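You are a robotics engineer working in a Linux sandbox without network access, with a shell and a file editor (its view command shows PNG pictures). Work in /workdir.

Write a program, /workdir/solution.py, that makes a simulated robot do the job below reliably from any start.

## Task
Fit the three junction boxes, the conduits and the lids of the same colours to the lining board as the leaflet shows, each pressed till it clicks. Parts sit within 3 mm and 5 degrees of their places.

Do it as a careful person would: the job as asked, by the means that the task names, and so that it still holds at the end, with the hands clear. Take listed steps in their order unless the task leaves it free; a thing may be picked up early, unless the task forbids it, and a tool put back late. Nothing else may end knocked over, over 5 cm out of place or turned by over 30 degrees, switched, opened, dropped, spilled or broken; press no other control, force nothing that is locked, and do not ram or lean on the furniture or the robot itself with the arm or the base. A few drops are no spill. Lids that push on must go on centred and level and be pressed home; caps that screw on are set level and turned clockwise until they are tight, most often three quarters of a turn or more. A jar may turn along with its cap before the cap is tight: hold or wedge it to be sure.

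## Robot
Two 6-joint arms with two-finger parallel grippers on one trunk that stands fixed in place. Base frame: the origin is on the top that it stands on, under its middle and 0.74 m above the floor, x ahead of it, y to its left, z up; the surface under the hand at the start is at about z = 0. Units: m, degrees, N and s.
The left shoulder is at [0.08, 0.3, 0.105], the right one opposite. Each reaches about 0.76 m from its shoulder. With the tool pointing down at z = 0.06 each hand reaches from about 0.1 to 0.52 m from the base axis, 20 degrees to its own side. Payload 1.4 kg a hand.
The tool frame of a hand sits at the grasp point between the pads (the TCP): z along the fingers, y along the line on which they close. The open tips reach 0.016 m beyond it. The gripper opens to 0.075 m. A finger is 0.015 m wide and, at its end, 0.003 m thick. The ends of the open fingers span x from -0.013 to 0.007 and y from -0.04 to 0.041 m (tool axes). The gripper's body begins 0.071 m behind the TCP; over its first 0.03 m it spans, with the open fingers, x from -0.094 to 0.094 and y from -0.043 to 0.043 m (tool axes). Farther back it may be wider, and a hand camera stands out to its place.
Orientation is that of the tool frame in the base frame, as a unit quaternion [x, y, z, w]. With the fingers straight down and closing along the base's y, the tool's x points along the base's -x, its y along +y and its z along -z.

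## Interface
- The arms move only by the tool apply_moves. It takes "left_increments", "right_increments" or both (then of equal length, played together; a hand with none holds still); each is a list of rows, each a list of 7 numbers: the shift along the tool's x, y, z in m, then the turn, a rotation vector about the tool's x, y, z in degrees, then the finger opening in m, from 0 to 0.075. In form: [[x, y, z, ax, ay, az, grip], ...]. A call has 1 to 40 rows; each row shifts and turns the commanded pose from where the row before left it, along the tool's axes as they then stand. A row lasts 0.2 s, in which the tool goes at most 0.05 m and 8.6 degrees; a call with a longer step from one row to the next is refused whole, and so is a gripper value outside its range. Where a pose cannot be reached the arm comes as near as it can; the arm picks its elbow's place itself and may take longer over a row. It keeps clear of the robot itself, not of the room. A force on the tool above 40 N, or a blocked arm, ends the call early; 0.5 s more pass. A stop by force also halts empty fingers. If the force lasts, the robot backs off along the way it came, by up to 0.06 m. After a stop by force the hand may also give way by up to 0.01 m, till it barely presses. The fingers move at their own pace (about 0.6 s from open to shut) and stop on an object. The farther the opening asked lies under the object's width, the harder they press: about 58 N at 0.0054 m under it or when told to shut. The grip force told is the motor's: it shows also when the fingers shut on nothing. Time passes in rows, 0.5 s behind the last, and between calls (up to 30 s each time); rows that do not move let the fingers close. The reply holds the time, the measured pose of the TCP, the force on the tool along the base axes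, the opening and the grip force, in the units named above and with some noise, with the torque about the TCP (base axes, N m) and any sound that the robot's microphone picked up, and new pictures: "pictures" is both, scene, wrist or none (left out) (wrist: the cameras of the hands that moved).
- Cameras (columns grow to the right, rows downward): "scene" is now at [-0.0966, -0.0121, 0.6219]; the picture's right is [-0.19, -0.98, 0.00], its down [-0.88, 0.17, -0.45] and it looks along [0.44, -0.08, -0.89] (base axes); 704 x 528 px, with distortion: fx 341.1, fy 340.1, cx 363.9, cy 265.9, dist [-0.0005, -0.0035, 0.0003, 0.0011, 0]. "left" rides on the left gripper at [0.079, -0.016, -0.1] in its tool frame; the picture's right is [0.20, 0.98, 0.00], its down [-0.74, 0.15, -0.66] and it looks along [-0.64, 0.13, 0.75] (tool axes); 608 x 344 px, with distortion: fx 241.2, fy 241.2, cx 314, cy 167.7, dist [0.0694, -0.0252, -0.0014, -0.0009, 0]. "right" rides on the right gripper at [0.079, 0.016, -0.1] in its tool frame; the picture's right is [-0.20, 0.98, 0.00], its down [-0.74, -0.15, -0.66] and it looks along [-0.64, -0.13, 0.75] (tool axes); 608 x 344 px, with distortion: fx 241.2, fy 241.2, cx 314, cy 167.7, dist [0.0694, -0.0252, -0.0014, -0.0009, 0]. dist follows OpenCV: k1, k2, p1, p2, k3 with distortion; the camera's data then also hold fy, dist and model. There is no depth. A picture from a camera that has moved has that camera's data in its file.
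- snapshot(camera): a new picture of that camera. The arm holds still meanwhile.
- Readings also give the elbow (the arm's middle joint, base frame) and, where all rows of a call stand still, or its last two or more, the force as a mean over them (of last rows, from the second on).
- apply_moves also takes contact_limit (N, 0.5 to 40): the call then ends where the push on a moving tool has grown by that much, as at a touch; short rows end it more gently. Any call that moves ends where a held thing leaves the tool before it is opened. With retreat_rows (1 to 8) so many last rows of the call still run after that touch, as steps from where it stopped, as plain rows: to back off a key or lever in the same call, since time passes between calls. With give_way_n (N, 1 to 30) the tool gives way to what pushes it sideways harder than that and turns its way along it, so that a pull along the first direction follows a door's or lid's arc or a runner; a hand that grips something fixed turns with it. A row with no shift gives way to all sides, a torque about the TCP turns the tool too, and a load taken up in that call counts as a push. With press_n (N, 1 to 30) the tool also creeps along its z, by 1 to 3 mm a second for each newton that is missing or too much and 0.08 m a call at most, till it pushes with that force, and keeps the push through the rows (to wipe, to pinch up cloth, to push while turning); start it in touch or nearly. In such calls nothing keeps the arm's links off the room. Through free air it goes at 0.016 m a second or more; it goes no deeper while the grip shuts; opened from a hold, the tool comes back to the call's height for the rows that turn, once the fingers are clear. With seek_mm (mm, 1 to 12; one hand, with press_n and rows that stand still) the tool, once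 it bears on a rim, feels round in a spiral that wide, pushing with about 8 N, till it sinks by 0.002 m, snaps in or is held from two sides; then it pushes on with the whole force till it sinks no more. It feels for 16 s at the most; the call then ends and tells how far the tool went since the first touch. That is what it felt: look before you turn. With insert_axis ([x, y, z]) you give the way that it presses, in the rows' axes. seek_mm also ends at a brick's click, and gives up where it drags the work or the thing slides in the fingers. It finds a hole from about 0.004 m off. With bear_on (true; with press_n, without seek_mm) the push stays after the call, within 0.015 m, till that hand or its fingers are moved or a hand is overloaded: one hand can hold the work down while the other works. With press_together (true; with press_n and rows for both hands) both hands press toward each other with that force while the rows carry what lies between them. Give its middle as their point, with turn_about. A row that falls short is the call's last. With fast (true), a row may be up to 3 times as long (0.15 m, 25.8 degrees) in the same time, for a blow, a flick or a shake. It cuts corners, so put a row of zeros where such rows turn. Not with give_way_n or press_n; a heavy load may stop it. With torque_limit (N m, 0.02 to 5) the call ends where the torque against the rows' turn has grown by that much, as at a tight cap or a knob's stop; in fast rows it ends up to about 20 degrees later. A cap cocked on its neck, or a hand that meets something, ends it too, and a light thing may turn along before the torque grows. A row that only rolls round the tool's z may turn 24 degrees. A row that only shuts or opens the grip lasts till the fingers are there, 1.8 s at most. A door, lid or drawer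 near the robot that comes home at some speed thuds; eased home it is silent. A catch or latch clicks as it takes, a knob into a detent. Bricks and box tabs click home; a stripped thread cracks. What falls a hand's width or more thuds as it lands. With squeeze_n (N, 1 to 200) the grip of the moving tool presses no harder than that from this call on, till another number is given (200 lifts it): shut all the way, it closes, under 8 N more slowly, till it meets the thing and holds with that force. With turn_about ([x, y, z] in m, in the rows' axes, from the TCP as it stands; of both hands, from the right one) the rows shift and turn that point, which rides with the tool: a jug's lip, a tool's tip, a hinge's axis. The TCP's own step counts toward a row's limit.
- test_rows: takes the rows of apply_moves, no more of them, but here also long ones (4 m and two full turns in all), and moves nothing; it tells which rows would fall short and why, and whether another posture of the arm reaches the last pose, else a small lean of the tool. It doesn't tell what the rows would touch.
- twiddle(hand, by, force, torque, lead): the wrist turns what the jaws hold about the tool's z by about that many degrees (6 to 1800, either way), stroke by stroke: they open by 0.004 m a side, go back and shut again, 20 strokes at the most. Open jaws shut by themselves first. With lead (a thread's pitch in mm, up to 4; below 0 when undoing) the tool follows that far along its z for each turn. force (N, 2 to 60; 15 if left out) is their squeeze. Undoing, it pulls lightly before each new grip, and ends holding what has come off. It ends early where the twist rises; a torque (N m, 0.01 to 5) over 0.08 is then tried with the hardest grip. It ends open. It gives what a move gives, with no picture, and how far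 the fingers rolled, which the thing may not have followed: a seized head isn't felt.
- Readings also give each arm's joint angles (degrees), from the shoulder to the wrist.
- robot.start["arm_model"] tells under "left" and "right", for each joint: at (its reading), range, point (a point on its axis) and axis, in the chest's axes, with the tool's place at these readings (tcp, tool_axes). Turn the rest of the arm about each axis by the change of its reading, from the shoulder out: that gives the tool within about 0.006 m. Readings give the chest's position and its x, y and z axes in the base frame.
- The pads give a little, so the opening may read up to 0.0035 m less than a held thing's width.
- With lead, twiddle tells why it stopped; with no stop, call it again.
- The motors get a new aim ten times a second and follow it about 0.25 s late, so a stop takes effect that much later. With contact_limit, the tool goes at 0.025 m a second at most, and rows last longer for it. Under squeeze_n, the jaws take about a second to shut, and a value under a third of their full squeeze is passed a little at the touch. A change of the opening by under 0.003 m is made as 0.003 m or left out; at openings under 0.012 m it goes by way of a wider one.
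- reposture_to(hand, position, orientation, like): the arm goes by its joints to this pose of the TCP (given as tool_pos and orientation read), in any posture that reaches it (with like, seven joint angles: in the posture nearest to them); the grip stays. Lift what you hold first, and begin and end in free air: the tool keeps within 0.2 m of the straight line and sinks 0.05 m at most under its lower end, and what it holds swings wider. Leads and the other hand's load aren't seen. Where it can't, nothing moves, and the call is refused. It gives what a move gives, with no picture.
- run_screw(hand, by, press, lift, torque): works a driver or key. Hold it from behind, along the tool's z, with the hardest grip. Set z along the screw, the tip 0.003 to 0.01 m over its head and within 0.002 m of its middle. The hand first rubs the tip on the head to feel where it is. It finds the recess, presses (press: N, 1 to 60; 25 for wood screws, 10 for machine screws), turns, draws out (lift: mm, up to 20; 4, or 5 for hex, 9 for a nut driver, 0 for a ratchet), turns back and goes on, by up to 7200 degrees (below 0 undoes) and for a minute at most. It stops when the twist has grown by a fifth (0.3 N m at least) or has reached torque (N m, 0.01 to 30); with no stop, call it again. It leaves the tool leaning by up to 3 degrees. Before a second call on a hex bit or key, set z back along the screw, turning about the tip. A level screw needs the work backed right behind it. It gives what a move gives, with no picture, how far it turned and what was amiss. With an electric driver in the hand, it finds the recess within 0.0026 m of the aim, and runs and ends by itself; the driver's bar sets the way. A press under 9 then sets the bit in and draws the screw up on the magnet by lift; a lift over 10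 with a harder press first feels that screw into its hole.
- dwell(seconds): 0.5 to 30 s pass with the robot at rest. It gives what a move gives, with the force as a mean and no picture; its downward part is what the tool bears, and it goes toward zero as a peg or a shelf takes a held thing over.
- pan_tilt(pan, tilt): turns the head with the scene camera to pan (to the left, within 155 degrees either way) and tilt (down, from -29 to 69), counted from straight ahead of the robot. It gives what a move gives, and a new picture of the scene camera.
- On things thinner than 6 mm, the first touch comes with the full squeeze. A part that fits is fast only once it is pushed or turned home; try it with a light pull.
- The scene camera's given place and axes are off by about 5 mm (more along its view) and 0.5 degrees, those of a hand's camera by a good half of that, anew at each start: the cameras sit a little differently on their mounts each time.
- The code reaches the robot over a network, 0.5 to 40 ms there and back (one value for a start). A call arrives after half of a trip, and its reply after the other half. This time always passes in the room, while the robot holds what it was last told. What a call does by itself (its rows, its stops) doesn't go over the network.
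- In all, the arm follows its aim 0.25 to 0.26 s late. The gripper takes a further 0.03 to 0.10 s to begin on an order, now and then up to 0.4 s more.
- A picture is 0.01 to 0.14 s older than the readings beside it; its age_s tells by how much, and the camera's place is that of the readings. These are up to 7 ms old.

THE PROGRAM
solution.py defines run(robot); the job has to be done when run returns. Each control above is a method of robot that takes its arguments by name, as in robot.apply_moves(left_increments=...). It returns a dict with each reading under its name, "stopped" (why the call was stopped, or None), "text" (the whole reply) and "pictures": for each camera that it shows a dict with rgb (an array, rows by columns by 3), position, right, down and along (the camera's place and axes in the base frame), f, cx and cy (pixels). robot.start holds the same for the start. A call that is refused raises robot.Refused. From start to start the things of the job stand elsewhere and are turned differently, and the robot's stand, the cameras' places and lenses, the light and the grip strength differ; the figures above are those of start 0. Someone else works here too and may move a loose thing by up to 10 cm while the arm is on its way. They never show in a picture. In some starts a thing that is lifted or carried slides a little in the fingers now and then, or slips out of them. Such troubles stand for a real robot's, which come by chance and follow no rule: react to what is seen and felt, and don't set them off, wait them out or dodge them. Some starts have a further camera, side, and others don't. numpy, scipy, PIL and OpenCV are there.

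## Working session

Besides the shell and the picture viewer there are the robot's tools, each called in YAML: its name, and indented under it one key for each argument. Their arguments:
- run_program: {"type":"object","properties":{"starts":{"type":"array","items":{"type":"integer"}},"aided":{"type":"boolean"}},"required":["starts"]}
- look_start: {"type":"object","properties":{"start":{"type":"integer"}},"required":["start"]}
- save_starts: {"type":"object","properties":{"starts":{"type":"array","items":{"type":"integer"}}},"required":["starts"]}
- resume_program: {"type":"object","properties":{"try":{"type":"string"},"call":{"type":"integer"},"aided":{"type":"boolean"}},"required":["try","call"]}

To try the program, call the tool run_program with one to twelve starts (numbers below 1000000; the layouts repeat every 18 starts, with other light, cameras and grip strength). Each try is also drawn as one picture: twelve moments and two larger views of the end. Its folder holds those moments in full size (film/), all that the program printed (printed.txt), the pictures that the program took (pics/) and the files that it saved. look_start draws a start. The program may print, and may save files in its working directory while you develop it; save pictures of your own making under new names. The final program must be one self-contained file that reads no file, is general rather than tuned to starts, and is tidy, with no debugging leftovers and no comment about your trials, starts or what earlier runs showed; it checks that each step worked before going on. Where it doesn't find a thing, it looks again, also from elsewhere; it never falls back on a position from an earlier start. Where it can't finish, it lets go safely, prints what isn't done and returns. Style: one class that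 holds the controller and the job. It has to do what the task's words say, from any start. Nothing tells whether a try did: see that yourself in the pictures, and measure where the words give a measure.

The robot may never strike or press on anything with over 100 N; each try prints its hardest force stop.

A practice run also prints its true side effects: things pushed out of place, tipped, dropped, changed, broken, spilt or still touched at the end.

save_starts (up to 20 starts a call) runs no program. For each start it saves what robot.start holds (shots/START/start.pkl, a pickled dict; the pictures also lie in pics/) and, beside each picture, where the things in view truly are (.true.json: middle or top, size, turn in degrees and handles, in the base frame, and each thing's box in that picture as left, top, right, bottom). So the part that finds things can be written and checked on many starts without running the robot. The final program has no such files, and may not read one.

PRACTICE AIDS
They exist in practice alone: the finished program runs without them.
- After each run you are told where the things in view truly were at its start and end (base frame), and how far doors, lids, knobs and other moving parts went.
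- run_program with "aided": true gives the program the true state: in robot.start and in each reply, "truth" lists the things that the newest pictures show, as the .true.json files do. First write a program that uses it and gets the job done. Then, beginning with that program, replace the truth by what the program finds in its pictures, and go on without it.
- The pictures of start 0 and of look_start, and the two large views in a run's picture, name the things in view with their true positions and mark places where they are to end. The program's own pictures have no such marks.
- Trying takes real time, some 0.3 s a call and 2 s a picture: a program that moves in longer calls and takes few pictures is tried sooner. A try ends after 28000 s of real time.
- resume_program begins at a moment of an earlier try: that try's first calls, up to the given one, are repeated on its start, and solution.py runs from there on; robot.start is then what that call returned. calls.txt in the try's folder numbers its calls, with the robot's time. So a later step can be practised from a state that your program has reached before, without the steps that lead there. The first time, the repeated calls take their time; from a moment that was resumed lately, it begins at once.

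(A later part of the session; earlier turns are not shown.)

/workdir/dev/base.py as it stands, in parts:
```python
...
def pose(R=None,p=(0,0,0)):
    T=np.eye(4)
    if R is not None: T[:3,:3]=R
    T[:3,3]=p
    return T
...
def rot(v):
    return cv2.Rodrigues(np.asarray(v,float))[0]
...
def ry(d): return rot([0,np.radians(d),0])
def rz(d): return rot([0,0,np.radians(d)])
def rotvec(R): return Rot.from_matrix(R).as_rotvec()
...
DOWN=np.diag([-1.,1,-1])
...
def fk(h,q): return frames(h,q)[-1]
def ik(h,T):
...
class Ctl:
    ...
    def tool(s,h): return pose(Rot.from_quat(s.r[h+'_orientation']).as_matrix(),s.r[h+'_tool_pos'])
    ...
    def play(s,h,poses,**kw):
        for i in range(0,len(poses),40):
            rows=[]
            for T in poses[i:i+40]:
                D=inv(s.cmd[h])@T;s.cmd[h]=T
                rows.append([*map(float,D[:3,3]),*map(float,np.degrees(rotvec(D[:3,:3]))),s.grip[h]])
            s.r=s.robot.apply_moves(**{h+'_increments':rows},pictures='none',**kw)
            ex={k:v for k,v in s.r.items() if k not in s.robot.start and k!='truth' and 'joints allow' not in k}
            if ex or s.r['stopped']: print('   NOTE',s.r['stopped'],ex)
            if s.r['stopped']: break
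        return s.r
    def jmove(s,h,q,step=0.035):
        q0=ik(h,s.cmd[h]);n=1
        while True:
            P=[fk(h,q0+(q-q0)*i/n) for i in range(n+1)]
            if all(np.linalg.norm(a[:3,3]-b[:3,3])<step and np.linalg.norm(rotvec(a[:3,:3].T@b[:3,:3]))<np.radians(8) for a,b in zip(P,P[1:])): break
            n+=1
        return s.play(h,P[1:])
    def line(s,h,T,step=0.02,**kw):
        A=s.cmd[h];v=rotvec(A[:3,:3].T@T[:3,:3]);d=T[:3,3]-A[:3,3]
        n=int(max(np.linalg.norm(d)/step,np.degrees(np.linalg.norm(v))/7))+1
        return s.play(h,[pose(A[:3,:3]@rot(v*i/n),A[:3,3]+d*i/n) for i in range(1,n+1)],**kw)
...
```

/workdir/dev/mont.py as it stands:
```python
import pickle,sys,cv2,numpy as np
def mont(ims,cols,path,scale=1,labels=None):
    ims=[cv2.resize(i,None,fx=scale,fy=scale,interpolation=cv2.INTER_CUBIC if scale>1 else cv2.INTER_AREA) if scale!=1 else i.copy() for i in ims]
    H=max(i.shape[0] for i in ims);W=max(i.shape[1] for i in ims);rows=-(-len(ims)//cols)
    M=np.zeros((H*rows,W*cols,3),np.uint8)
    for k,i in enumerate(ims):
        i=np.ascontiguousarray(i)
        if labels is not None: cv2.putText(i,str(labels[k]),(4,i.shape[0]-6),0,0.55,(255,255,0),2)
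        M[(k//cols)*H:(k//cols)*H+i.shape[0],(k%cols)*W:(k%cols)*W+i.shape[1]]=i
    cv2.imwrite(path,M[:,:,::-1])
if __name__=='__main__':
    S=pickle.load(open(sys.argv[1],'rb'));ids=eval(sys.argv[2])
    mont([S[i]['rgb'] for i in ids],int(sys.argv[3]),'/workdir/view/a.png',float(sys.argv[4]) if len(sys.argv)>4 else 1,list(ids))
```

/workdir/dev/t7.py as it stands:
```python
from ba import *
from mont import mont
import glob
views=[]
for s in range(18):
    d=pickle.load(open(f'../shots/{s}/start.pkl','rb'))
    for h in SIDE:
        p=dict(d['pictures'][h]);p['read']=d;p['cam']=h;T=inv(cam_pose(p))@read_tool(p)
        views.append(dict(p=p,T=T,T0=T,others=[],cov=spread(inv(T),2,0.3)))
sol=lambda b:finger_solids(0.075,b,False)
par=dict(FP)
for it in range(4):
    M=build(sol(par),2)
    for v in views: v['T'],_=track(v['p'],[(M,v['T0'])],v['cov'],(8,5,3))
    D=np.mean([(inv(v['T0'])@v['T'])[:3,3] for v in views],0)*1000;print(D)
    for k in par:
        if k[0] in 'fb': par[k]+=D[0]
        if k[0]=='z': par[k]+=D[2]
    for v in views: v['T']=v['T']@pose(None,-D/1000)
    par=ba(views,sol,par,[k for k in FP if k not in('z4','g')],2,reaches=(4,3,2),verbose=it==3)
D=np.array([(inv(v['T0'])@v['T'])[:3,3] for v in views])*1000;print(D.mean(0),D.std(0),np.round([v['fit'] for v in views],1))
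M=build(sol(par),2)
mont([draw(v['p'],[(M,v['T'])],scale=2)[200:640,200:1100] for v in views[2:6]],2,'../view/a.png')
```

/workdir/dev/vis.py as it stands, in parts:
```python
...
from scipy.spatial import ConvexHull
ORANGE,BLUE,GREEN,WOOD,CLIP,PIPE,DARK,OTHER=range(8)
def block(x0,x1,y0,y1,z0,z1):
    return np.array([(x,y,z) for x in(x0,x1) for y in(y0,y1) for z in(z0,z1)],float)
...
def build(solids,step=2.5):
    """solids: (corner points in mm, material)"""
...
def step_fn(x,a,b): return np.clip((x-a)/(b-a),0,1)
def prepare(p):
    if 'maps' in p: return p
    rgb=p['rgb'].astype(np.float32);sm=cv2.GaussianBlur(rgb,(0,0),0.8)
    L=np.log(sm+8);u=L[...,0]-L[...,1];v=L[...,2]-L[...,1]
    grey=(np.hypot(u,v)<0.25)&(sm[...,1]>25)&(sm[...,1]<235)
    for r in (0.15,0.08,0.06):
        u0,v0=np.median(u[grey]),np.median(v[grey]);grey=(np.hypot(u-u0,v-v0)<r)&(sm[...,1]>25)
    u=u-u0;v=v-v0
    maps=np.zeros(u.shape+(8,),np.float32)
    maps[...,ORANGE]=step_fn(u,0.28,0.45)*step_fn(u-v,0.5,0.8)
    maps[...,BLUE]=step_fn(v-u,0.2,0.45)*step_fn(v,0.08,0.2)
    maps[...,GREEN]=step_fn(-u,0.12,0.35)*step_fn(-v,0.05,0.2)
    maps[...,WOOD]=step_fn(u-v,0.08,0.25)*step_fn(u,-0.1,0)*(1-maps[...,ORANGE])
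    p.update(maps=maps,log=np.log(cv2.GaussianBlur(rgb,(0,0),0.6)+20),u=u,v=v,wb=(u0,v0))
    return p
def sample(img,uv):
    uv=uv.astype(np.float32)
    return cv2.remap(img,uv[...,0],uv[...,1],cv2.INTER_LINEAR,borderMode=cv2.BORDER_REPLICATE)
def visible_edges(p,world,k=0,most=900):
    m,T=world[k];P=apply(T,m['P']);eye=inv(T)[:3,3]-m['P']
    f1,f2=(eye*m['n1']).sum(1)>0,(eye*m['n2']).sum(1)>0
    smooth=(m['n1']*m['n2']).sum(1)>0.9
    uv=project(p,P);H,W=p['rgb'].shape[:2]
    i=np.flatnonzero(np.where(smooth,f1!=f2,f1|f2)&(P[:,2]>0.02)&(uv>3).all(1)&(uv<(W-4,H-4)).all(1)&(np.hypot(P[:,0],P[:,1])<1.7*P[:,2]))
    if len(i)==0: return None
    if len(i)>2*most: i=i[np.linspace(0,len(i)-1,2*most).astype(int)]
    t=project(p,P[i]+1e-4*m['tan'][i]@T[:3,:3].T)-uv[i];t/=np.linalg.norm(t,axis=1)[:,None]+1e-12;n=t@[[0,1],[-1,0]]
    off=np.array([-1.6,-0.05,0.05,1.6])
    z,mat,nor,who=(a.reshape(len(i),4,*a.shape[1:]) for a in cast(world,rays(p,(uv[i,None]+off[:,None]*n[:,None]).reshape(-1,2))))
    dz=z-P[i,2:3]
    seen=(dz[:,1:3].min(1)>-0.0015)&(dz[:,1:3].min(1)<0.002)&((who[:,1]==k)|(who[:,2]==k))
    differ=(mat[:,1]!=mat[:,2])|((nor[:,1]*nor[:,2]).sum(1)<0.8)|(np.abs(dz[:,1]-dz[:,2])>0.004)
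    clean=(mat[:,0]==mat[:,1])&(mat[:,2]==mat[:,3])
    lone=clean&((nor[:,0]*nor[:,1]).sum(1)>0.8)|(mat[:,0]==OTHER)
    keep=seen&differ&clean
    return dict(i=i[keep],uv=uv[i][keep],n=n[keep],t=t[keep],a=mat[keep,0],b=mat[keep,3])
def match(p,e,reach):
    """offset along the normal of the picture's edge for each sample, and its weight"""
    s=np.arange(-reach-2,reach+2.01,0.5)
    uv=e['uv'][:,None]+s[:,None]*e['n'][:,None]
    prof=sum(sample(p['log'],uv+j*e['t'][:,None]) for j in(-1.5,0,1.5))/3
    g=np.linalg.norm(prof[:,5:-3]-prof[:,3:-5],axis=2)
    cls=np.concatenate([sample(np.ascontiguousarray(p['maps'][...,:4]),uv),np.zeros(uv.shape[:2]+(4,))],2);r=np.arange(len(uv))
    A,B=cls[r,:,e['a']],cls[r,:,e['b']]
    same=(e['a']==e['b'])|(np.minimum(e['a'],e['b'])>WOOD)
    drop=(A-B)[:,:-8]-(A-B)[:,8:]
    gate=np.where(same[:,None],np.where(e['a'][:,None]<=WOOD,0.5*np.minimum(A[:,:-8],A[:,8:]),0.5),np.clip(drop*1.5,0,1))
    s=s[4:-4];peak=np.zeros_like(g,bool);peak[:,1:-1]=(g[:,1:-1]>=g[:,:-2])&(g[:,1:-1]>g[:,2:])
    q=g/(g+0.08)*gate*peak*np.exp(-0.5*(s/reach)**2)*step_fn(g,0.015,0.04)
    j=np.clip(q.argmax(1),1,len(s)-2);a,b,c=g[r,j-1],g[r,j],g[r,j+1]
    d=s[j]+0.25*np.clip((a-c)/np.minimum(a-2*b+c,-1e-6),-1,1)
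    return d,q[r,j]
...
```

View /workdir/view/a.png

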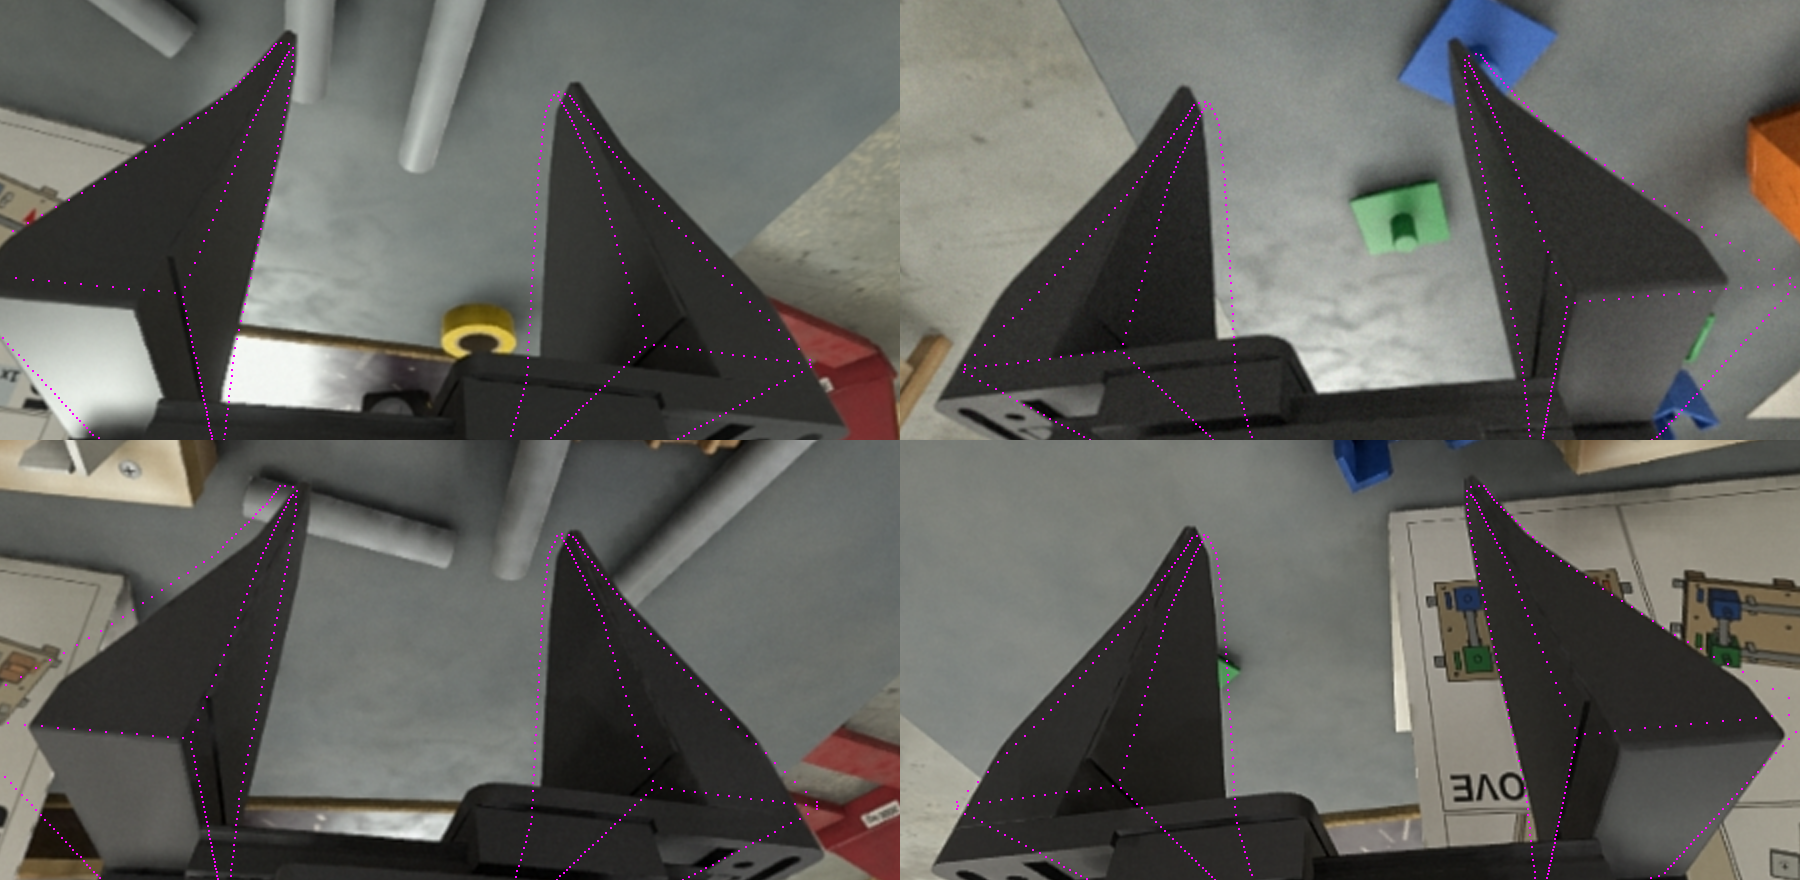

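```bash
cd /workdir/dev && python3 - <<'EOF'
s=open('vis.py').read()
s=s.replace("ORANGE,BLUE,GREEN,WOOD,CLIP,PIPE,DARK,OTHER=range(8)","ORANGE,BLUE,GREEN,WOOD,DARK,CLIP,PIPE,OTHER=range(8)")
s=s.replace("    p.update(maps=maps,","    maps[...,DARK]=step_fn(-L.mean(2),-np.log(170),-np.log(35))*1.6\n    p.update(maps=maps,")
s=s.replace("np.zeros(uv.shape[:2]+(4,))],2)","sample(np.ascontiguousarray(p['maps'][...,4:]),uv)],2)")
s=s.replace("(np.minimum(e['a'],e['b'])>WOOD)","(np.minimum(e['a'],e['b'])>DARK)")
s=s.replace("keep=seen&differ&clean","keep=seen&differ&clean&((mat[:,1]!=DARK)|(mat[:,2]!=DARK))")
open('vis.py','w').write(s)
s=open('t7.py').read()
s=s.replace("not in('z4','g')","not in('z4',)").replace("par=dict(FP)","par=dict(FP,g=1.5,zt=16,f0=4)").replace("(8,5,3)","(10,8,5,3)").replace("range(4)","range(6)").replace("it==3","it==5").replace("T0=T,others=[]","T0=T,others=[(build([(block(-96,7,-80,80,-130,-52),DARK)]),T)]").replace("[(M,v['T0'])]","[(M,v['T0'])]+v['others']")
open('t7.py','w').write(s)
EOF
time OMP_NUM_THREADS=1 python3 t7.py | tail -3
```

```text
[0.0712 0.2068 0.2304]
zt=14.26(0.40), f0=5.95(0.31), f1=6.36(0.32), f2=8.76(0.29), f3=9.15(0.34), f4=8.30(0.57), b0=-4.56(0.44), b1=-15.09(0.57), b2=-31.95(0.56), b3=-52.73(1.36), b4=-86.26(1.41), t0=2.70(0.13), t1=3.83(0.18), t2=7.96(0.19), t3=17.05(0.28), t4=23.66(0.53), g=0.15(0.13)
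[0.1011 0.2384 0.5168] [1.7774 1.594  1.7331] [1.  0.7 1.  0.2 0.9 1.  0.4 0.5 1.  0.8 1.  0.9 0.9 0.8 1.  1.  0.8 0.  1.  0.3 1.  0.9 1.  0.8 1.  0.8 1.  0.9 1.  0.2 0.6 0.9 0.9 0.  1.  0.9]
real	0m15.270s
user	0m14.790s
sys	0m0.467s
```

View /workdir/view/a.png

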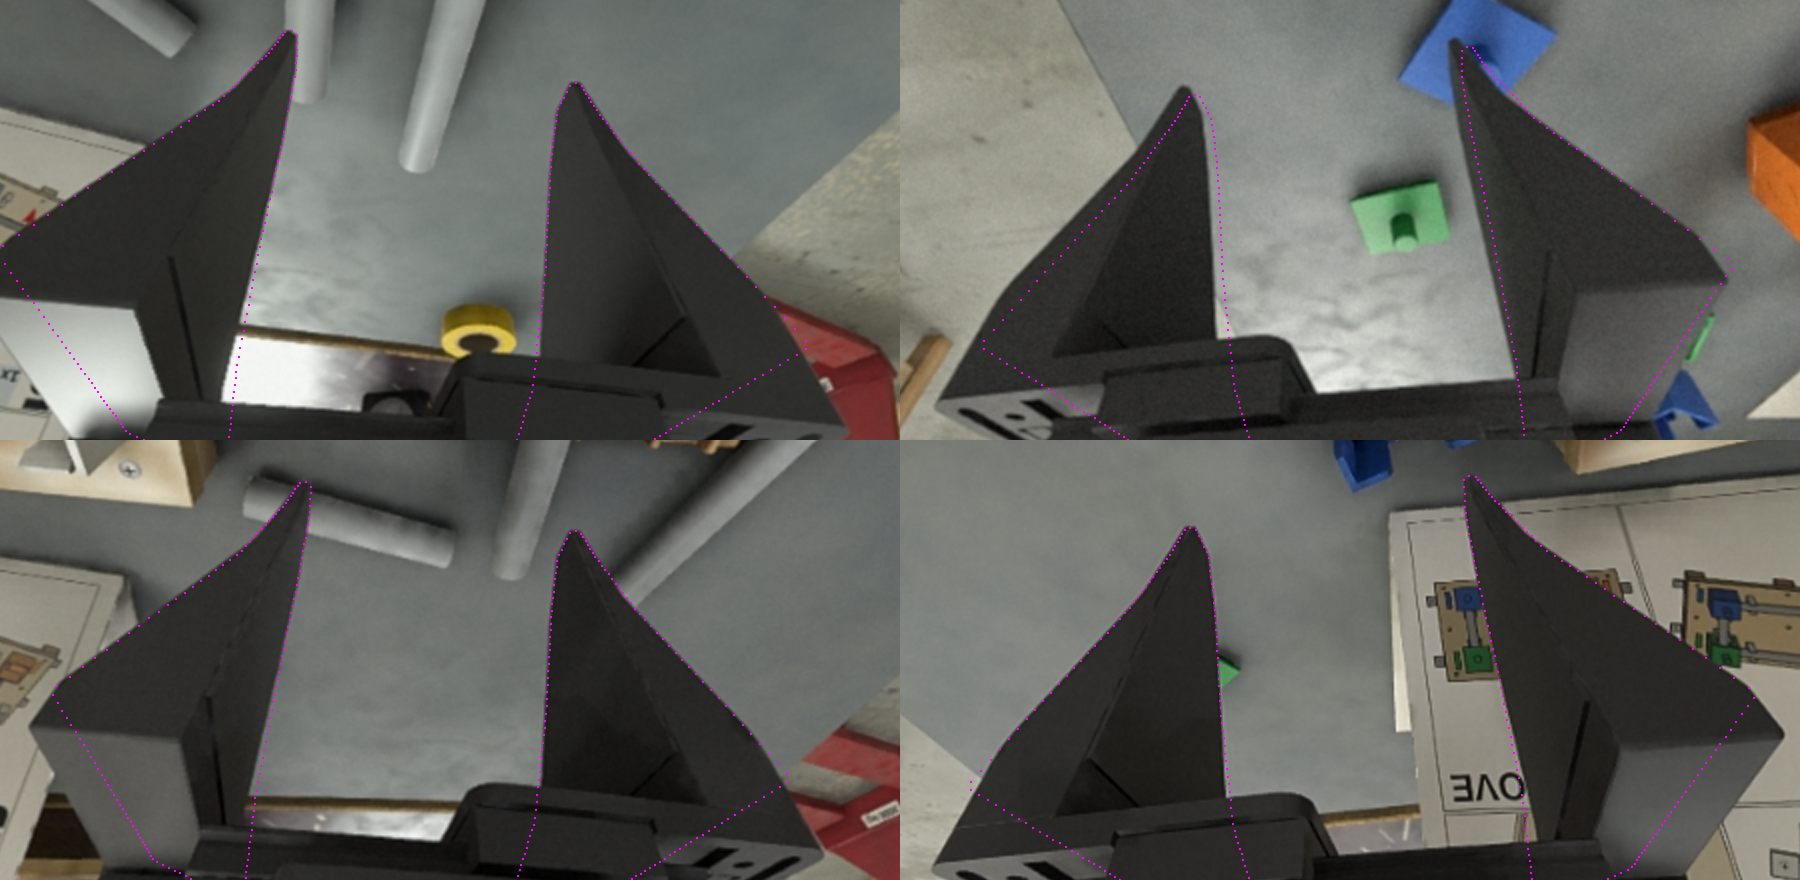

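```bash
cd /workdir/dev
cat > e3.py <<'EOF'
def run(robot):
    c=Ctl(robot);h='right'
    q=ik(h,pose(rz(20)@ry(-12)@DOWN,(0.3,-0.25,0.13)))
    c.jmove(h,q)
    def go(qq,n=1,tag=''):
        q0=ik(h,c.cmd[h]);c.play(h,[fk(h,q0+(qq-q0)*(i+1)/n) for i in range(n)])
        m=ik(h,c.tool(h));print(tag,(qq-q).round(2)[:1],'pos',(m-q).round(2),'lag',(qq-m).round(2),c.r[h+'_force'])
    go(q)
    for d in (0.4,0.8,1.2,1.6,2.0,2.2,2.4,2.6,2.2,1.8,1.4,1.0,0.6,0.2,0,-0.2,-0.4,-0.6): go(q+d*np.array([1,1,-1,1,1,1]))
    print('big')
    for d,n in ((4,1),(0,1),(4,5),(0,5),(4,15),(0,15)): go(q+d*np.array([1,1,-1,1,1,1]),n,n)
    go(q);go(q)
    print('dither')
    for amp in (1.6,1.6):
        c.play(h,[fk(h,q+amp*(1-i/12)*(-1)**i*np.array([.5,1,-1,1,.8,.8])) for i in range(13)]);go(q)
        go(q+3,3)
    print('lead')
    lag=np.array([.25,.8,.7,.7,.5,.4])
    rng=np.random.default_rng(0)
    for i in range(10):
        m=ik(h,c.tool(h));d=rng.uniform(-.6,.6,6);qq=m+d+lag*np.sign(d);c.play(h,[fk(h,qq)]*2);m2=ik(h,c.tool(h))
        print(d.round(2),(m2-m-d).round(2))
EOF
sed -i "s/and 'joints allow' not in k}/and 'joints allow' not in k and 'mean' not in k}/" base.py; cat base.py e3.py > ../solution.py
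```

```text
(no output)
```

run_program:
  starts: [16,3]

```text
start 16: the program crashed; ended at 15 s after 21 calls; force stops 0; side effects: none; picture: runs/006_start16/film.png
truly, at the start (base frame, m): junction box middle [0.478, -0.208, 0.027], turned 27.0 degrees; box lid middle [0.232, -0.336, 0.014], turned 0.0 degrees; junction box middle [0.599, -0.234, 0.027], turned -42.0 degrees; box lid middle [0.289, -0.23, 0.014], turned 150.0 degrees; junction box middle [0.163, -0.093, 0.027], turned -47.0 degrees; box lid middle [0.335, -0.337, 0.014], turned -12.0 degrees; long conduit middle [0.4, 0.542, 0.01], turned -51.0 degrees; medium conduit middle [0.283, 0.271, 0.012], turned -173.0 degrees; short conduit middle [0.46, 0.306, 0.01], turned 21.0 degrees; leaflet middle [0.627, 0.084, 0.133], turned -92.0 degrees; insulating tape middle [0.71, 0.55, 0.01], turned -90.0 degrees
truly, at the end (base frame, m): junction box middle [0.478, -0.208, 0.027], turned 27.0 degrees; box lid middle [0.232, -0.336, 0.014], turned 0.0 degrees; junction box middle [0.599, -0.234, 0.027], turned -42.0 degrees; box lid middle [0.289, -0.23, 0.014], turned 150.0 degrees; junction box middle [0.163, -0.093, 0.027], turned -47.0 degrees; box lid middle [0.335, -0.337, 0.014], turned -12.0 degrees; long conduit middle [0.4, 0.542, 0.01], turned -51.0 degrees; medium conduit middle [0.283, 0.271, 0.012], turned -173.0 degrees; short conduit middle [0.46, 0.306, 0.01], turned 21.0 degrees; leaflet middle [0.627, 0.084, 0.133], turned -92.0 degrees; insulating tape middle [0.71, 0.55, 0.01], turned -90.0 degrees
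  1.48 -1.32  1.5   1.76  1.89] lag [ 0.23  0.72 -0.88  0.7   0.44  0.31] [-1.2, -1.4, -1.3]
 [2.4] pos [ 1.94  2.13 -1.75  1.84  2.04  2.14] lag [ 0.46  0.27 -0.65  0.56  0.36  0.26] [-2.4, -0.9, -1.9]
 [2.6] pos [ 2.32  2.13 -2.    1.85  2.12  2.22] lag [ 0.28  0.47 -0.6   0.75  0.48  0.38] [-2.6, -1.7, -1.3]
 [2.2] pos [ 2.28  2.15 -2.06  1.9   2.01  2.27] lag [-0.08  0.05 -0.14  0.3   0.19 -0.07] [2.0, -0.4, 0.7]
 [1.8] pos [ 1.89  2.16 -2.07  1.91  2.04  2.19] lag [-0.09 -0.36  0.27 -0.11 -0.24 -0.39] [2.7, 1.8, 0.6]
 [1.4] pos [ 1.53  1.98 -1.95  1.86  1.67  1.64] lag [-0.13 -0.58  0.55 -0.46 -0.27 -0.24] [2.0, 0.8, 0.6]
 [1.] pos [ 1.24  1.7  -1.41  1.5   1.34  1.6 ] lag [-0.24 -0.7   0.41 -0.5  -0.34 -0.6 ] [2.4, 1.5, 1.7]
 [0.6] pos [ 0.48  1.39 -1.02  1.22  1.04  1.33] lag [ 0.12 -0.79  0.42 -0.62 -0.44 -0.73] [2.6, 0.6, 2.6]
 [0.2] pos [ 0.2   0.62 -0.5   0.77  0.65  0.83] lag [-0.   -0.42  0.3  -0.57 -0.45 -0.63] [2.3, 1.2, 1.2]
 [0.] pos [ 0.02  0.67 -0.49  0.73  0.41  0.56] lag [-0.02 -0.67  0.49 -0.73 -0.41 -0.56] [2.4, 0.5, 1.8]
 [-0.2] pos [-0.38  0.39 -0.38  0.68  0.45  0.6 ] lag [ 0.18 -0.59  0.58 -0.88 -0.65 -0.8 ] [2.4, 0.1, 1.1]
 [-0.4] pos [-0.41  0.32 -0.27  0.52  0.07  0.21] lag [ 0.01 -0.72  0.67 -0.92 -0.47 -0.61] [1.0, 0.5, 1.1]
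 [-0.6] pos [-0.54 -0.    0.02  0.11 -0.44 -0.2 ] lag [-0.06 -0.6   0.58 -0.71 -0.16 -0.4 ] [0.6, -0.2, 0.2]
big
Traceback (most recent call last):
  File "solution.py", line 109, in run
    for d,n in ((4,1),(0,1),(4,5),(0,5),(4,15),(0,15)): go(q+d*np.array([1,1,-1,1,1,1]),n,n)
                                                        ~~^^^^^^^^^^^^^^^^^^^^^^^^^^^^^^^^^^
  File "solution.py", line 104, in go
    q0=ik(h,c.cmd[h]);c.play(h,[fk(h,q0+(qq-q0)*(i+1)/n) for i in range(n)])
                      ~~~~~~^^^^^^^^^^^^^^^^^^^^^^^^^^^^^^^^^^^^^^^^^^^^^^^^
  File "solution.py", line 62, in play
    s.r=s.robot.apply_moves(**{h+'_increments':rows},pictures='none',**kw)
        ~~~~~~~~~~~~~~~~~~~^^^^^^^^^^^^^^^^^^^^^^^^^^^^^^^^^^^^^^^^^^^^^^^
Refused: row 1 steps farther than a row can; nothing moved

start 3: the program crashed; ended at 15 s after 21 calls; force stops 0; side effects: none; picture: runs/006_start3/film.png
truly, at the start (base frame, m): junction box middle [0.515, -0.262, 0.027], turned -37.0 degrees; box lid middle [0.459, -0.507, 0.014], turned 155.0 degrees; junction box middle [0.362, -0.378, 0.027], turned 21.0 degrees; box lid middle [0.311, -0.495, 0.014], turned -63.0 degrees; junction box middle [0.242, -0.308, 0.027], turned 49.0 degrees; box lid middle [0.193, -0.48, 0.014], turned 73.0 degrees; long conduit middle [0.351, 0.499, 0.01], turned -4.0 degrees; medium conduit middle [0.36, 0.344, 0.022], turned 0.0 degrees; short conduit middle [0.302, 0.218, 0.012], turned -86.0 degrees; leaflet middle [0.569, 0.088, 0.133], turned -75.0 degrees; insulating tape middle [0.71, 0.5, 0.01], turned -90.0 degrees
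truly, at the end (base frame, m): junction box middle [0.515, -0.262, 0.027], turned -37.0 degrees; box lid middle [0.459, -0.507, 0.014], turned 155.0 degrees; junction box middle [0.362, -0.378, 0.027], turned 21.0 degrees; box lid middle [0.311, -0.495, 0.014], turned -63.0 degrees; junction box middle [0.242, -0.308, 0.027], turned 49.0 degrees; box lid middle [0.193, -0.48, 0.014], turned 73.0 degrees; long conduit middle [0.351, 0.499, 0.01], turned -4.0 degrees; medium conduit middle [0.36, 0.344, 0.022], turned 0.0 degrees; short conduit middle [0.302, 0.218, 0.012], turned -86.0 degrees; leaflet middle [0.569, 0.088, 0.133], turned -75.0 degrees; insulating tape middle [0.71, 0.5, 0.01], turned -90.0 degrees
61 -1.42  1.58  1.28  1.73] lag [ 0.13  0.59 -0.78  0.62  0.92  0.47] [-2.7, -0.8, -1.6]
 [2.4] pos [ 2.19  1.97 -1.67  1.9   2.12  2.02] lag [ 0.21  0.43 -0.73  0.5   0.28  0.38] [-3.1, -0.2, -2.5]
 [2.6] pos [ 2.4   2.1  -1.74  1.96  2.12  2.15] lag [ 0.2   0.5  -0.86  0.64  0.48  0.45] [-3.6, -1.4, -2.4]
 [2.2] pos [ 2.24  2.06 -1.72  1.89  2.03  2.32] lag [-0.04  0.14 -0.48  0.31  0.17 -0.12] [-1.3, -0.3, -1.7]
 [1.8] pos [ 1.98  2.06 -1.7   1.87  2.03  2.1 ] lag [-0.18 -0.26 -0.1  -0.07 -0.23 -0.3 ] [-1.0, 1.1, -1.0]
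 [1.4] pos [ 1.28  1.94 -1.67  1.62  1.95  1.88] lag [ 0.12 -0.54  0.27 -0.22 -0.55 -0.48] [2.9, 0.4, 1.5]
 [1.] pos [ 1.09  1.68 -1.55  1.56  1.6   1.84] lag [-0.09 -0.68  0.55 -0.56 -0.6  -0.84] [0.9, 1.0, 0.4]
 [0.6] pos [ 0.84  1.28 -1.06  1.    1.1   1.2 ] lag [-0.24 -0.68  0.46 -0.4  -0.5  -0.6 ] [3.6, 2.0, 2.1]
 [0.2] pos [ 0.48  1.14 -1.09  1.07  0.86  0.76] lag [-0.28 -0.94  0.89 -0.87 -0.66 -0.56] [1.3, 1.5, 2.7]
 [0.] pos [ 0.2   0.76 -0.62  0.75  0.49  0.37] lag [-0.2  -0.76  0.62 -0.75 -0.49 -0.37] [3.2, 0.9, 1.8]
 [-0.2] pos [-0.03  0.52 -0.35  0.52  0.25  0.15] lag [-0.17 -0.72  0.55 -0.72 -0.45 -0.35] [1.9, -0.7, 1.6]
 [-0.4] pos [-0.37  0.27 -0.29  0.47  0.28  0.14] lag [-0.03 -0.67  0.69 -0.87 -0.68 -0.54] [2.9, 1.2, 0.9]
 [-0.6] pos [-0.41  0.18 -0.09  0.27 -0.09 -0.14] lag [-0.19 -0.78  0.69 -0.87 -0.51 -0.46] [2.3, 1.6, 1.3]
big
Traceback (most recent call last):
  File "solution.py", line 109, in run
    for d,n in ((4,1),(0,1),(4,5),(0,5),(4,15),(0,15)): go(q+d*np.array([1,1,-1,1,1,1]),n,n)
                                                        ~~^^^^^^^^^^^^^^^^^^^^^^^^^^^^^^^^^^
  File "solution.py", line 104, in go
    q0=ik(h,c.cmd[h]);c.play(h,[fk(h,q0+(qq-q0)*(i+1)/n) for i in range(n)])
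                      ~~~~~~^^^^^^^^^^^^^^^^^^^^^^^^^^^^^^^^^^^^^^^^^^^^^^^^
  File "solution.py", line 62, in play
    s.r=s.robot.apply_moves(**{h+'_increments':rows},pictures='none',**kw)
        ~~~~~~~~~~~~~~~~~~~^^^^^^^^^^^^^^^^^^^^^^^^^^^^^^^^^^^^^^^^^^^^^^^
Refused: row 1 steps farther than a row can; nothing moved
```

```bash
cd /workdir/runs; cat 006*/printed.txt | sed 's/  */ /g'; cat 007*/printed.txt | sed 's/  */ /g' | sed -n '20,33p'
```

```text
 [0.] pos [-0.3 0.35 -0.43 0.78 -0.22 -0.23] lag [ 0.3 -0.35 0.43 -0.78 0.22 0.23] [2.6, -0.5, 1.5]
 [0.4] pos [ 0.28 0.35 -0.41 0.74 -0.01 0.11] lag [ 0.12 0.05 0.01 -0.34 0.41 0.29] [-1.3, -0.9, -2.9]
 [0.8] pos [ 0.73 0.43 -0.39 0.74 0.2 0.34] lag [ 0.07 0.37 -0.41 0.06 0.6 0.46] [-0.5, -0.2, -0.9]
 [1.2] pos [ 0.84 0.63 -0.52 0.77 0.81 0.76] lag [ 0.36 0.57 -0.68 0.43 0.39 0.44] [-2.7, -1.1, -2.2]
 [1.6] pos [ 1.43 0.72 -0.54 0.79 1.14 1.08] lag [ 0.17 0.88 -1.06 0.81 0.46 0.52] [-2.3, -0.4, -1.2]
 [2.] pos [ 1.67 1.25 -1.14 1.33 1.53 1.73] lag [ 0.33 0.75 -0.86 0.67 0.47 0.27] [-2.2, -0.7, -2.7]
 [2.2] pos [ 1.97 1.48 -1.32 1.5 1.76 1.89] lag [ 0.23 0.72 -0.88 0.7 0.44 0.31] [-1.2, -1.4, -1.3]
 [2.4] pos [ 1.94 2.13 -1.75 1.84 2.04 2.14] lag [ 0.46 0.27 -0.65 0.56 0.36 0.26] [-2.4, -0.9, -1.9]
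 [2.6] pos [ 2.32 2.13 -2. 1.85 2.12 2.22] lag [ 0.28 0.47 -0.6 0.75 0.48 0.38] [-2.6, -1.7, -1.3]
 [2.2] pos [ 2.28 2.15 -2.06 1.9 2.01 2.27] lag [-0.08 0.05 -0.14 0.3 0.19 -0.07] [2.0, -0.4, 0.7]
 [1.8] pos [ 1.89 2.16 -2.07 1.91 2.04 2.19] lag [-0.09 -0.36 0.27 -0.11 -0.24 -0.39] [2.7, 1.8, 0.6]
 [1.4] pos [ 1.53 1.98 -1.95 1.86 1.67 1.64] lag [-0.13 -0.58 0.55 -0.46 -0.27 -0.24] [2.0, 0.8, 0.6]
 [1.] pos [ 1.24 1.7 -1.41 1.5 1.34 1.6 ] lag [-0.24 -0.7 0.41 -0.5 -0.34 -0.6 ] [2.4, 1.5, 1.7]
 [0.6] pos [ 0.48 1.39 -1.02 1.22 1.04 1.33] lag [ 0.12 -0.79 0.42 -0.62 -0.44 -0.73] [2.6, 0.6, 2.6]
 [0.2] pos [ 0.2 0.62 -0.5 0.77 0.65 0.83] lag [-0. -0.42 0.3 -0.57 -0.45 -0.63] [2.3, 1.2, 1.2]
 [0.] pos [ 0.02 0.67 -0.49 0.73 0.41 0.56] lag [-0.02 -0.67 0.49 -0.73 -0.41 -0.56] [2.4, 0.5, 1.8]
 [-0.2] pos [-0.38 0.39 -0.38 0.68 0.45 0.6 ] lag [ 0.18 -0.59 0.58 -0.88 -0.65 -0.8 ] [2.4, 0.1, 1.1]
 [-0.4] pos [-0.41 0.32 -0.27 0.52 0.07 0.21] lag [ 0.01 -0.72 0.67 -0.92 -0.47 -0.61] [1.0, 0.5, 1.1]
 [-0.6] pos [-0.54 -0. 0.02 0.11 -0.44 -0.2 ] lag [-0.06 -0.6 0.58 -0.71 -0.16 -0.4 ] [0.6, -0.2, 0.2]
big
Traceback (most recent call last):
 File "solution.py", line 109, in run
 for d,n in ((4,1),(0,1),(4,5),(0,5),(4,15),(0,15)): go(q+d*np.array([1,1,-1,1,1,1]),n,n)
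 ~~^^^^^^^^^^^^^^^^^^^^^^^^^^^^^^^^^^
 File "solution.py", line 104, in go
 q0=ik(h,c.cmd[h]);c.play(h,[fk(h,q0+(qq-q0)*(i+1)/n) for i in range(n)])
 ~~~~~~^^^^^^^^^^^^^^^^^^^^^^^^^^^^^^^^^^^^^^^^^^^^^^^^
 File "solution.py", line 62, in play
 s.r=s.robot.apply_moves(**{h+'_increments':rows},pictures='none',**kw)
 ~~~~~~~~~~~~~~~~~~~^^^^^^^^^^^^^^^^^^^^^^^^^^^^^^^^^^^^^^^^^^^^^^^
Refused: row 1 steps farther than a row can; nothing moved
 [0.] pos [-0.34 0.62 -0.62 0.46 -0.32 -0.06] lag [ 0.34 -0.62 0.62 -0.46 0.32 0.06] [2.7, -0.4, 2.0]
 [0.4] pos [ 0.1 0.62 -0.57 0.42 0. 0.16] lag [ 0.3 -0.22 0.17 -0.02 0.4 0.24] [1.4, 0.2, 0.1]
 [0.8] pos [ 0.6 0.55 -0.52 0.41 -0.02 0.38] lag [ 0.2 0.25 -0.28 0.39 0.82 0.42] [0.2, -0.2, -1.3]
 [1.2] pos [ 0.92 0.68 -0.59 0.92 0.6 0.94] lag [ 0.28 0.52 -0.61 0.28 0.6 0.26] [-0.3, -1.9, 0.2]
 [1.6] pos [ 1.34 0.94 -0.71 0.99 1.07 1.4 ] lag [ 0.26 0.66 -0.89 0.61 0.53 0.2 ] [-1.4, -0.9, -0.5]
 [2.] pos [ 1.77 1.55 -1.26 1.49 1.31 1.78] lag [ 0.23 0.45 -0.74 0.51 0.69 0.22] [-3.4, -1.1, -3.5]
 [2.2] pos [ 2.07 1.61 -1.42 1.58 1.28 1.73] lag [ 0.13 0.59 -0.78 0.62 0.92 0.47] [-2.7, -0.8, -1.6]
 [2.4] pos [ 2.19 1.97 -1.67 1.9 2.12 2.02] lag [ 0.21 0.43 -0.73 0.5 0.28 0.38] [-3.1, -0.2, -2.5]
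 [2.6] pos [ 2.4 2.1 -1.74 1.96 2.12 2.15] lag [ 0.2 0.5 -0.86 0.64 0.48 0.45] [-3.6, -1.4, -2.4]
 [2.2] pos [ 2.24 2.06 -1.72 1.89 2.03 2.32] lag [-0.04 0.14 -0.48 0.31 0.17 -0.12] [-1.3, -0.3, -1.7]
 [1.8] pos [ 1.98 2.06 -1.7 1.87 2.03 2.1 ] lag [-0.18 -0.26 -0.1 -0.07 -0.23 -0.3 ] [-1.0, 1.1, -1.0]
 [1.4] pos [ 1.28 1.94 -1.67 1.62 1.95 1.88] lag [ 0.12 -0.54 0.27 -0.22 -0.55 -0.48] [2.9, 0.4, 1.5]
 [1.] pos [ 1.09 1.68 -1.55 1.56 1.6 1.84] lag [-0.09 -0.68 0.55 -0.56 -0.6 -0.84] [0.9, 1.0, 0.4]
 [0.6] pos [ 0.84 1.28 -1.06 1. 1.1 1.2 ] lag [-0.24 -0.68 0.46 -0.4 -0.5 -0.6 ] [3.6, 2.0, 2.1]
 [0.2] pos [ 0.48 1.14 -1.09 1.07 0.86 0.76] lag [-0.28 -0.94 0.89 -0.87 -0.66 -0.56] [1.3, 1.5, 2.7]
 [0.] pos [ 0.2 0.76 -0.62 0.75 0.49 0.37] lag [-0.2 -0.76 0.62 -0.75 -0.49 -0.37] [3.2, 0.9, 1.8]
 [-0.2] pos [-0.03 0.52 -0.35 0.52 0.25 0.15] lag [-0.17 -0.72 0.55 -0.72 -0.45 -0.35] [1.9, -0.7, 1.6]
 [-0.4] pos [-0.37 0.27 -0.29 0.47 0.28 0.14] lag [-0.03 -0.67 0.69 -0.87 -0.68 -0.54] [2.9, 1.2, 0.9]
 [-0.6] pos [-0.41 0.18 -0.09 0.27 -0.09 -0.14] lag [-0.19 -0.78 0.69 -0.87 -0.51 -0.46] [2.3, 1.6, 1.3]
big
Traceback (most recent call last):
 File "solution.py", line 109, in run
 for d,n in ((4,1),(0,1),(4,5),(0,5),(4,15),(0,15)): go(q+d*np.array([1,1,-1,1,1,1]),n,n)
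 ~~^^^^^^^^^^^^^^^^^^^^^^^^^^^^^^^^^^
 File "solution.py", line 104, in go
 q0=ik(h,c.cmd[h]);c.play(h,[fk(h,q0+(qq-q0)*(i+1)/n) for i in range(n)])
 ~~~~~~^^^^^^^^^^^^^^^^^^^^^^^^^^^^^^^^^^^^^^^^^^^^^^^^
 File "solution.py", line 62, in play
 s.r=s.robot.apply_moves(**{h+'_increments':rows},pictures='none',**kw)
 ~~~~~~~~~~~~~~~~~~~^^^^^^^^^^^^^^^^^^^^^^^^^^^^^^^^^^^^^^^^^^^^^^^
Refused: row 1 steps farther than a row can; nothing movedcat: '007*/printed.txt': No such file or directory
```

```bash
cd /workdir/dev && cat >> base.py <<'EOF'
_log=open('log.txt','w')
def log(*a): print(*a,file=_log,flush=True)
EOF
cat > e3.py <<'EOF'
def run(robot):
    c=Ctl(robot);h='right';rng=np.random.default_rng(0)
    T0=pose(rz(20)@ry(-12)@DOWN,(0.3,-0.25,0.13));q0=ik(h,T0)
    c.jmove(h,q0);sg=np.array([1,1,-1,1,1,1]);lag=np.array([.2,.65,.7,.7,.5,.45])
    def trial(name,fn,n=8):
        E=[];Q=[]
        for i in range(n):
            T=T0@pose(rot(rng.normal(size=3)*0.01),rng.normal(size=3)*0.002);q=ik(h,T)
            fn(T,q);D=c.tool(h);E.append(np.r_[(D[:3,3]-T[:3,3])*1000,np.degrees(rotvec(D[:3,:3]@T[:3,:3].T))]);Q.append(ik(h,D)-q)
        log(name,'mean',np.mean(E,0).round(1),'sd',np.std(E,0).round(2),'qm',np.mean(Q,0).round(2),'qsd',np.std(Q,0).round(2))
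    up=lambda T,d:pose(None,(0,0,d))@T
    for n in (2,5,15): trial('down%d'%n,lambda T,q:(c.line(h,up(T,0.03)),c.line(h,T,0.0301/n)))
    for amp,n in((2,10),(2,20),(3,8)):
        trial('dither %s %s'%(amp,n),lambda T,q:c.play(h,[fk(h,q+(amp*(1-i/n))*(-1)**i*lag*sg) for i in range(n+1)]))
    trial('dither hold',lambda T,q:c.play(h,[fk(h,q+a*(-1)**i*lag*sg) for i,a in enumerate([2.5,2.2,2,1.8,1.7,1.6,1.5,1.4,1.3,1.2,1.1,1,0.9,0.8,0])]))
    trial('dither slow',lambda T,q:c.play(h,[fk(h,q+a*(-1)**i*lag*sg) for i,a in enumerate([1.8,1.6,1.4,1.25,1.1,1,0.9,0.8,0]) for k in(0,1)]))
    def lead(T,q,k):
        for i in range(k):
            m=ik(h,c.tool(h));d=q-m;c.play(h,[fk(h,np.where(abs(d)>0.1,q+lag*np.sign(d),m))])
    trial('lead1',lambda T,q:lead(T,q,1));trial('lead3',lambda T,q:lead(T,q,3))
EOF
cat base.py e3.py > ../solution.py
```

```text
(no output)
```

run_program:
  starts: [16]
  aided: true

```text
start 16: the program ran to its end; ended at 235 s after 121 calls; force stops 0; side effects: none; picture: runs/007_start16/film.png
truly, at the start (base frame, m): junction box middle [0.478, -0.208, 0.027], turned 27.0 degrees; box lid middle [0.232, -0.336, 0.014], turned 0.0 degrees; junction box middle [0.599, -0.234, 0.027], turned -42.0 degrees; box lid middle [0.289, -0.23, 0.014], turned 150.0 degrees; junction box middle [0.163, -0.093, 0.027], turned -47.0 degrees; box lid middle [0.335, -0.337, 0.014], turned -12.0 degrees; long conduit middle [0.4, 0.542, 0.01], turned -51.0 degrees; medium conduit middle [0.283, 0.271, 0.012], turned -173.0 degrees; short conduit middle [0.46, 0.306, 0.01], turned 21.0 degrees; leaflet middle [0.627, 0.084, 0.133], turned -92.0 degrees; insulating tape middle [0.71, 0.55, 0.01], turned -90.0 degrees
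truly, at the end (base frame, m): junction box middle [0.478, -0.208, 0.027], turned 27.0 degrees; box lid middle [0.232, -0.336, 0.014], turned 0.0 degrees; junction box middle [0.599, -0.234, 0.027], turned -42.0 degrees; box lid middle [0.289, -0.23, 0.014], turned 150.0 degrees; junction box middle [0.163, -0.093, 0.027], turned -47.0 degrees; box lid middle [0.335, -0.337, 0.014], turned -12.0 degrees; long conduit middle [0.4, 0.542, 0.01], turned -51.0 degrees; medium conduit middle [0.283, 0.271, 0.012], turned -173.0 degrees; short conduit middle [0.46, 0.306, 0.01], turned 21.0 degrees; leaflet middle [0.627, 0.084, 0.133], turned -92.0 degrees; insulating tape middle [0.71, 0.55, 0.01], turned -90.0 degrees
```

```bash
cd /workdir/runs; cat 007*/log.txt | sed 's/  */ /g'
```

```text
down2 mean [-0.6 -0.4 1. 0. 0.4 0. ] sd [0.7 1. 1.57 0.46 0.43 0.21] qm [-0.14 0.23 -0.44 0.6 0.13 0.13] qsd [0.25 0.32 0.16 0.21 0.46 0.28]
down5 mean [-0.5 0.1 0.4 -0.1 0.4 -0.1] sd [0.45 0.76 1.22 0.42 0.29 0.26] qm [ 0.08 0.26 -0.32 0.43 -0.07 -0.13] qsd [0.22 0.36 0.14 0.14 0.43 0.33]
down15 mean [ 1.3 0.8 -2.6 0. 0.3 0. ] sd [0.68 0.79 1.12 0.4 0.31 0.21] qm [ 0.05 0.6 0.06 -0.35 0.08 -0.06] qsd [0.2 0.21 0.22 0.32 0.45 0.25]
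dither 2 10 mean [ 1.6 1.7 -6.7 0.1 0.1 0.1] sd [0.34 0.35 0.39 0.05 0.09 0.07] qm [ 0.2 0.45 1.14 -1.54 0.12 -0.14] qsd [0.07 0.06 0.08 0.07 0.07 0.13]
dither 2 20 mean [ 1.5 1.9 -7.1 0.1 0.1 0. ] sd [0.5 0.23 0.25 0.05 0.12 0.1 ] qm [ 0.27 0.46 1.21 -1.6 0.06 -0.25] qsd [0.06 0.09 0.12 0.15 0.06 0.11]
dither 3 8 mean [ 1.7 2.3 -7.4 0.1 0.1 0.1] sd [0.49 0.29 0.35 0.1 0.1 0.12] qm [ 0.35 0.48 1.26 -1.71 0.06 -0.27] qsd [0.07 0.07 0.11 0.1 0.12 0.13]
dither hold mean [ 2.4 1.8 -7.6 0.1 0. -0. ] sd [0.58 0.4 0.23 0.08 0.07 0.1 ] qm [ 0.24 0.58 1.22 -1.79 0.01 -0.28] qsd [0.1 0.11 0.1 0.12 0.09 0.11]
dither slow mean [ 2.8 1.7 -7.8 0. -0. 0.1] sd [0.5 0.32 0.5 0.08 0.12 0.15] qm [ 0.23 0.64 1.21 -1.87 -0.04 -0.17] qsd [0.11 0.08 0.13 0.19 0.1 0.16]
lead1 mean [ 1. 0.6 -5.7 0. 0.4 0. ] sd [1.65 0.87 1.81 0.17 0.39 0.17] qm [ 0.03 0.62 0.75 -0.95 0.09 -0.01] qsd [0.14 0.14 0.35 0.45 0.16 0.16]
lead3 mean [ 2. 0.6 -5.1 0.1 -0.2 0. ] sd [0.59 0.51 1.1 0.1 0.19 0.13] qm [ 0.01 0.24 0.95 -1.4 0.05 0. ] qsd [0.09 0.14 0.3 0.28 0.1 0.1 ]
```

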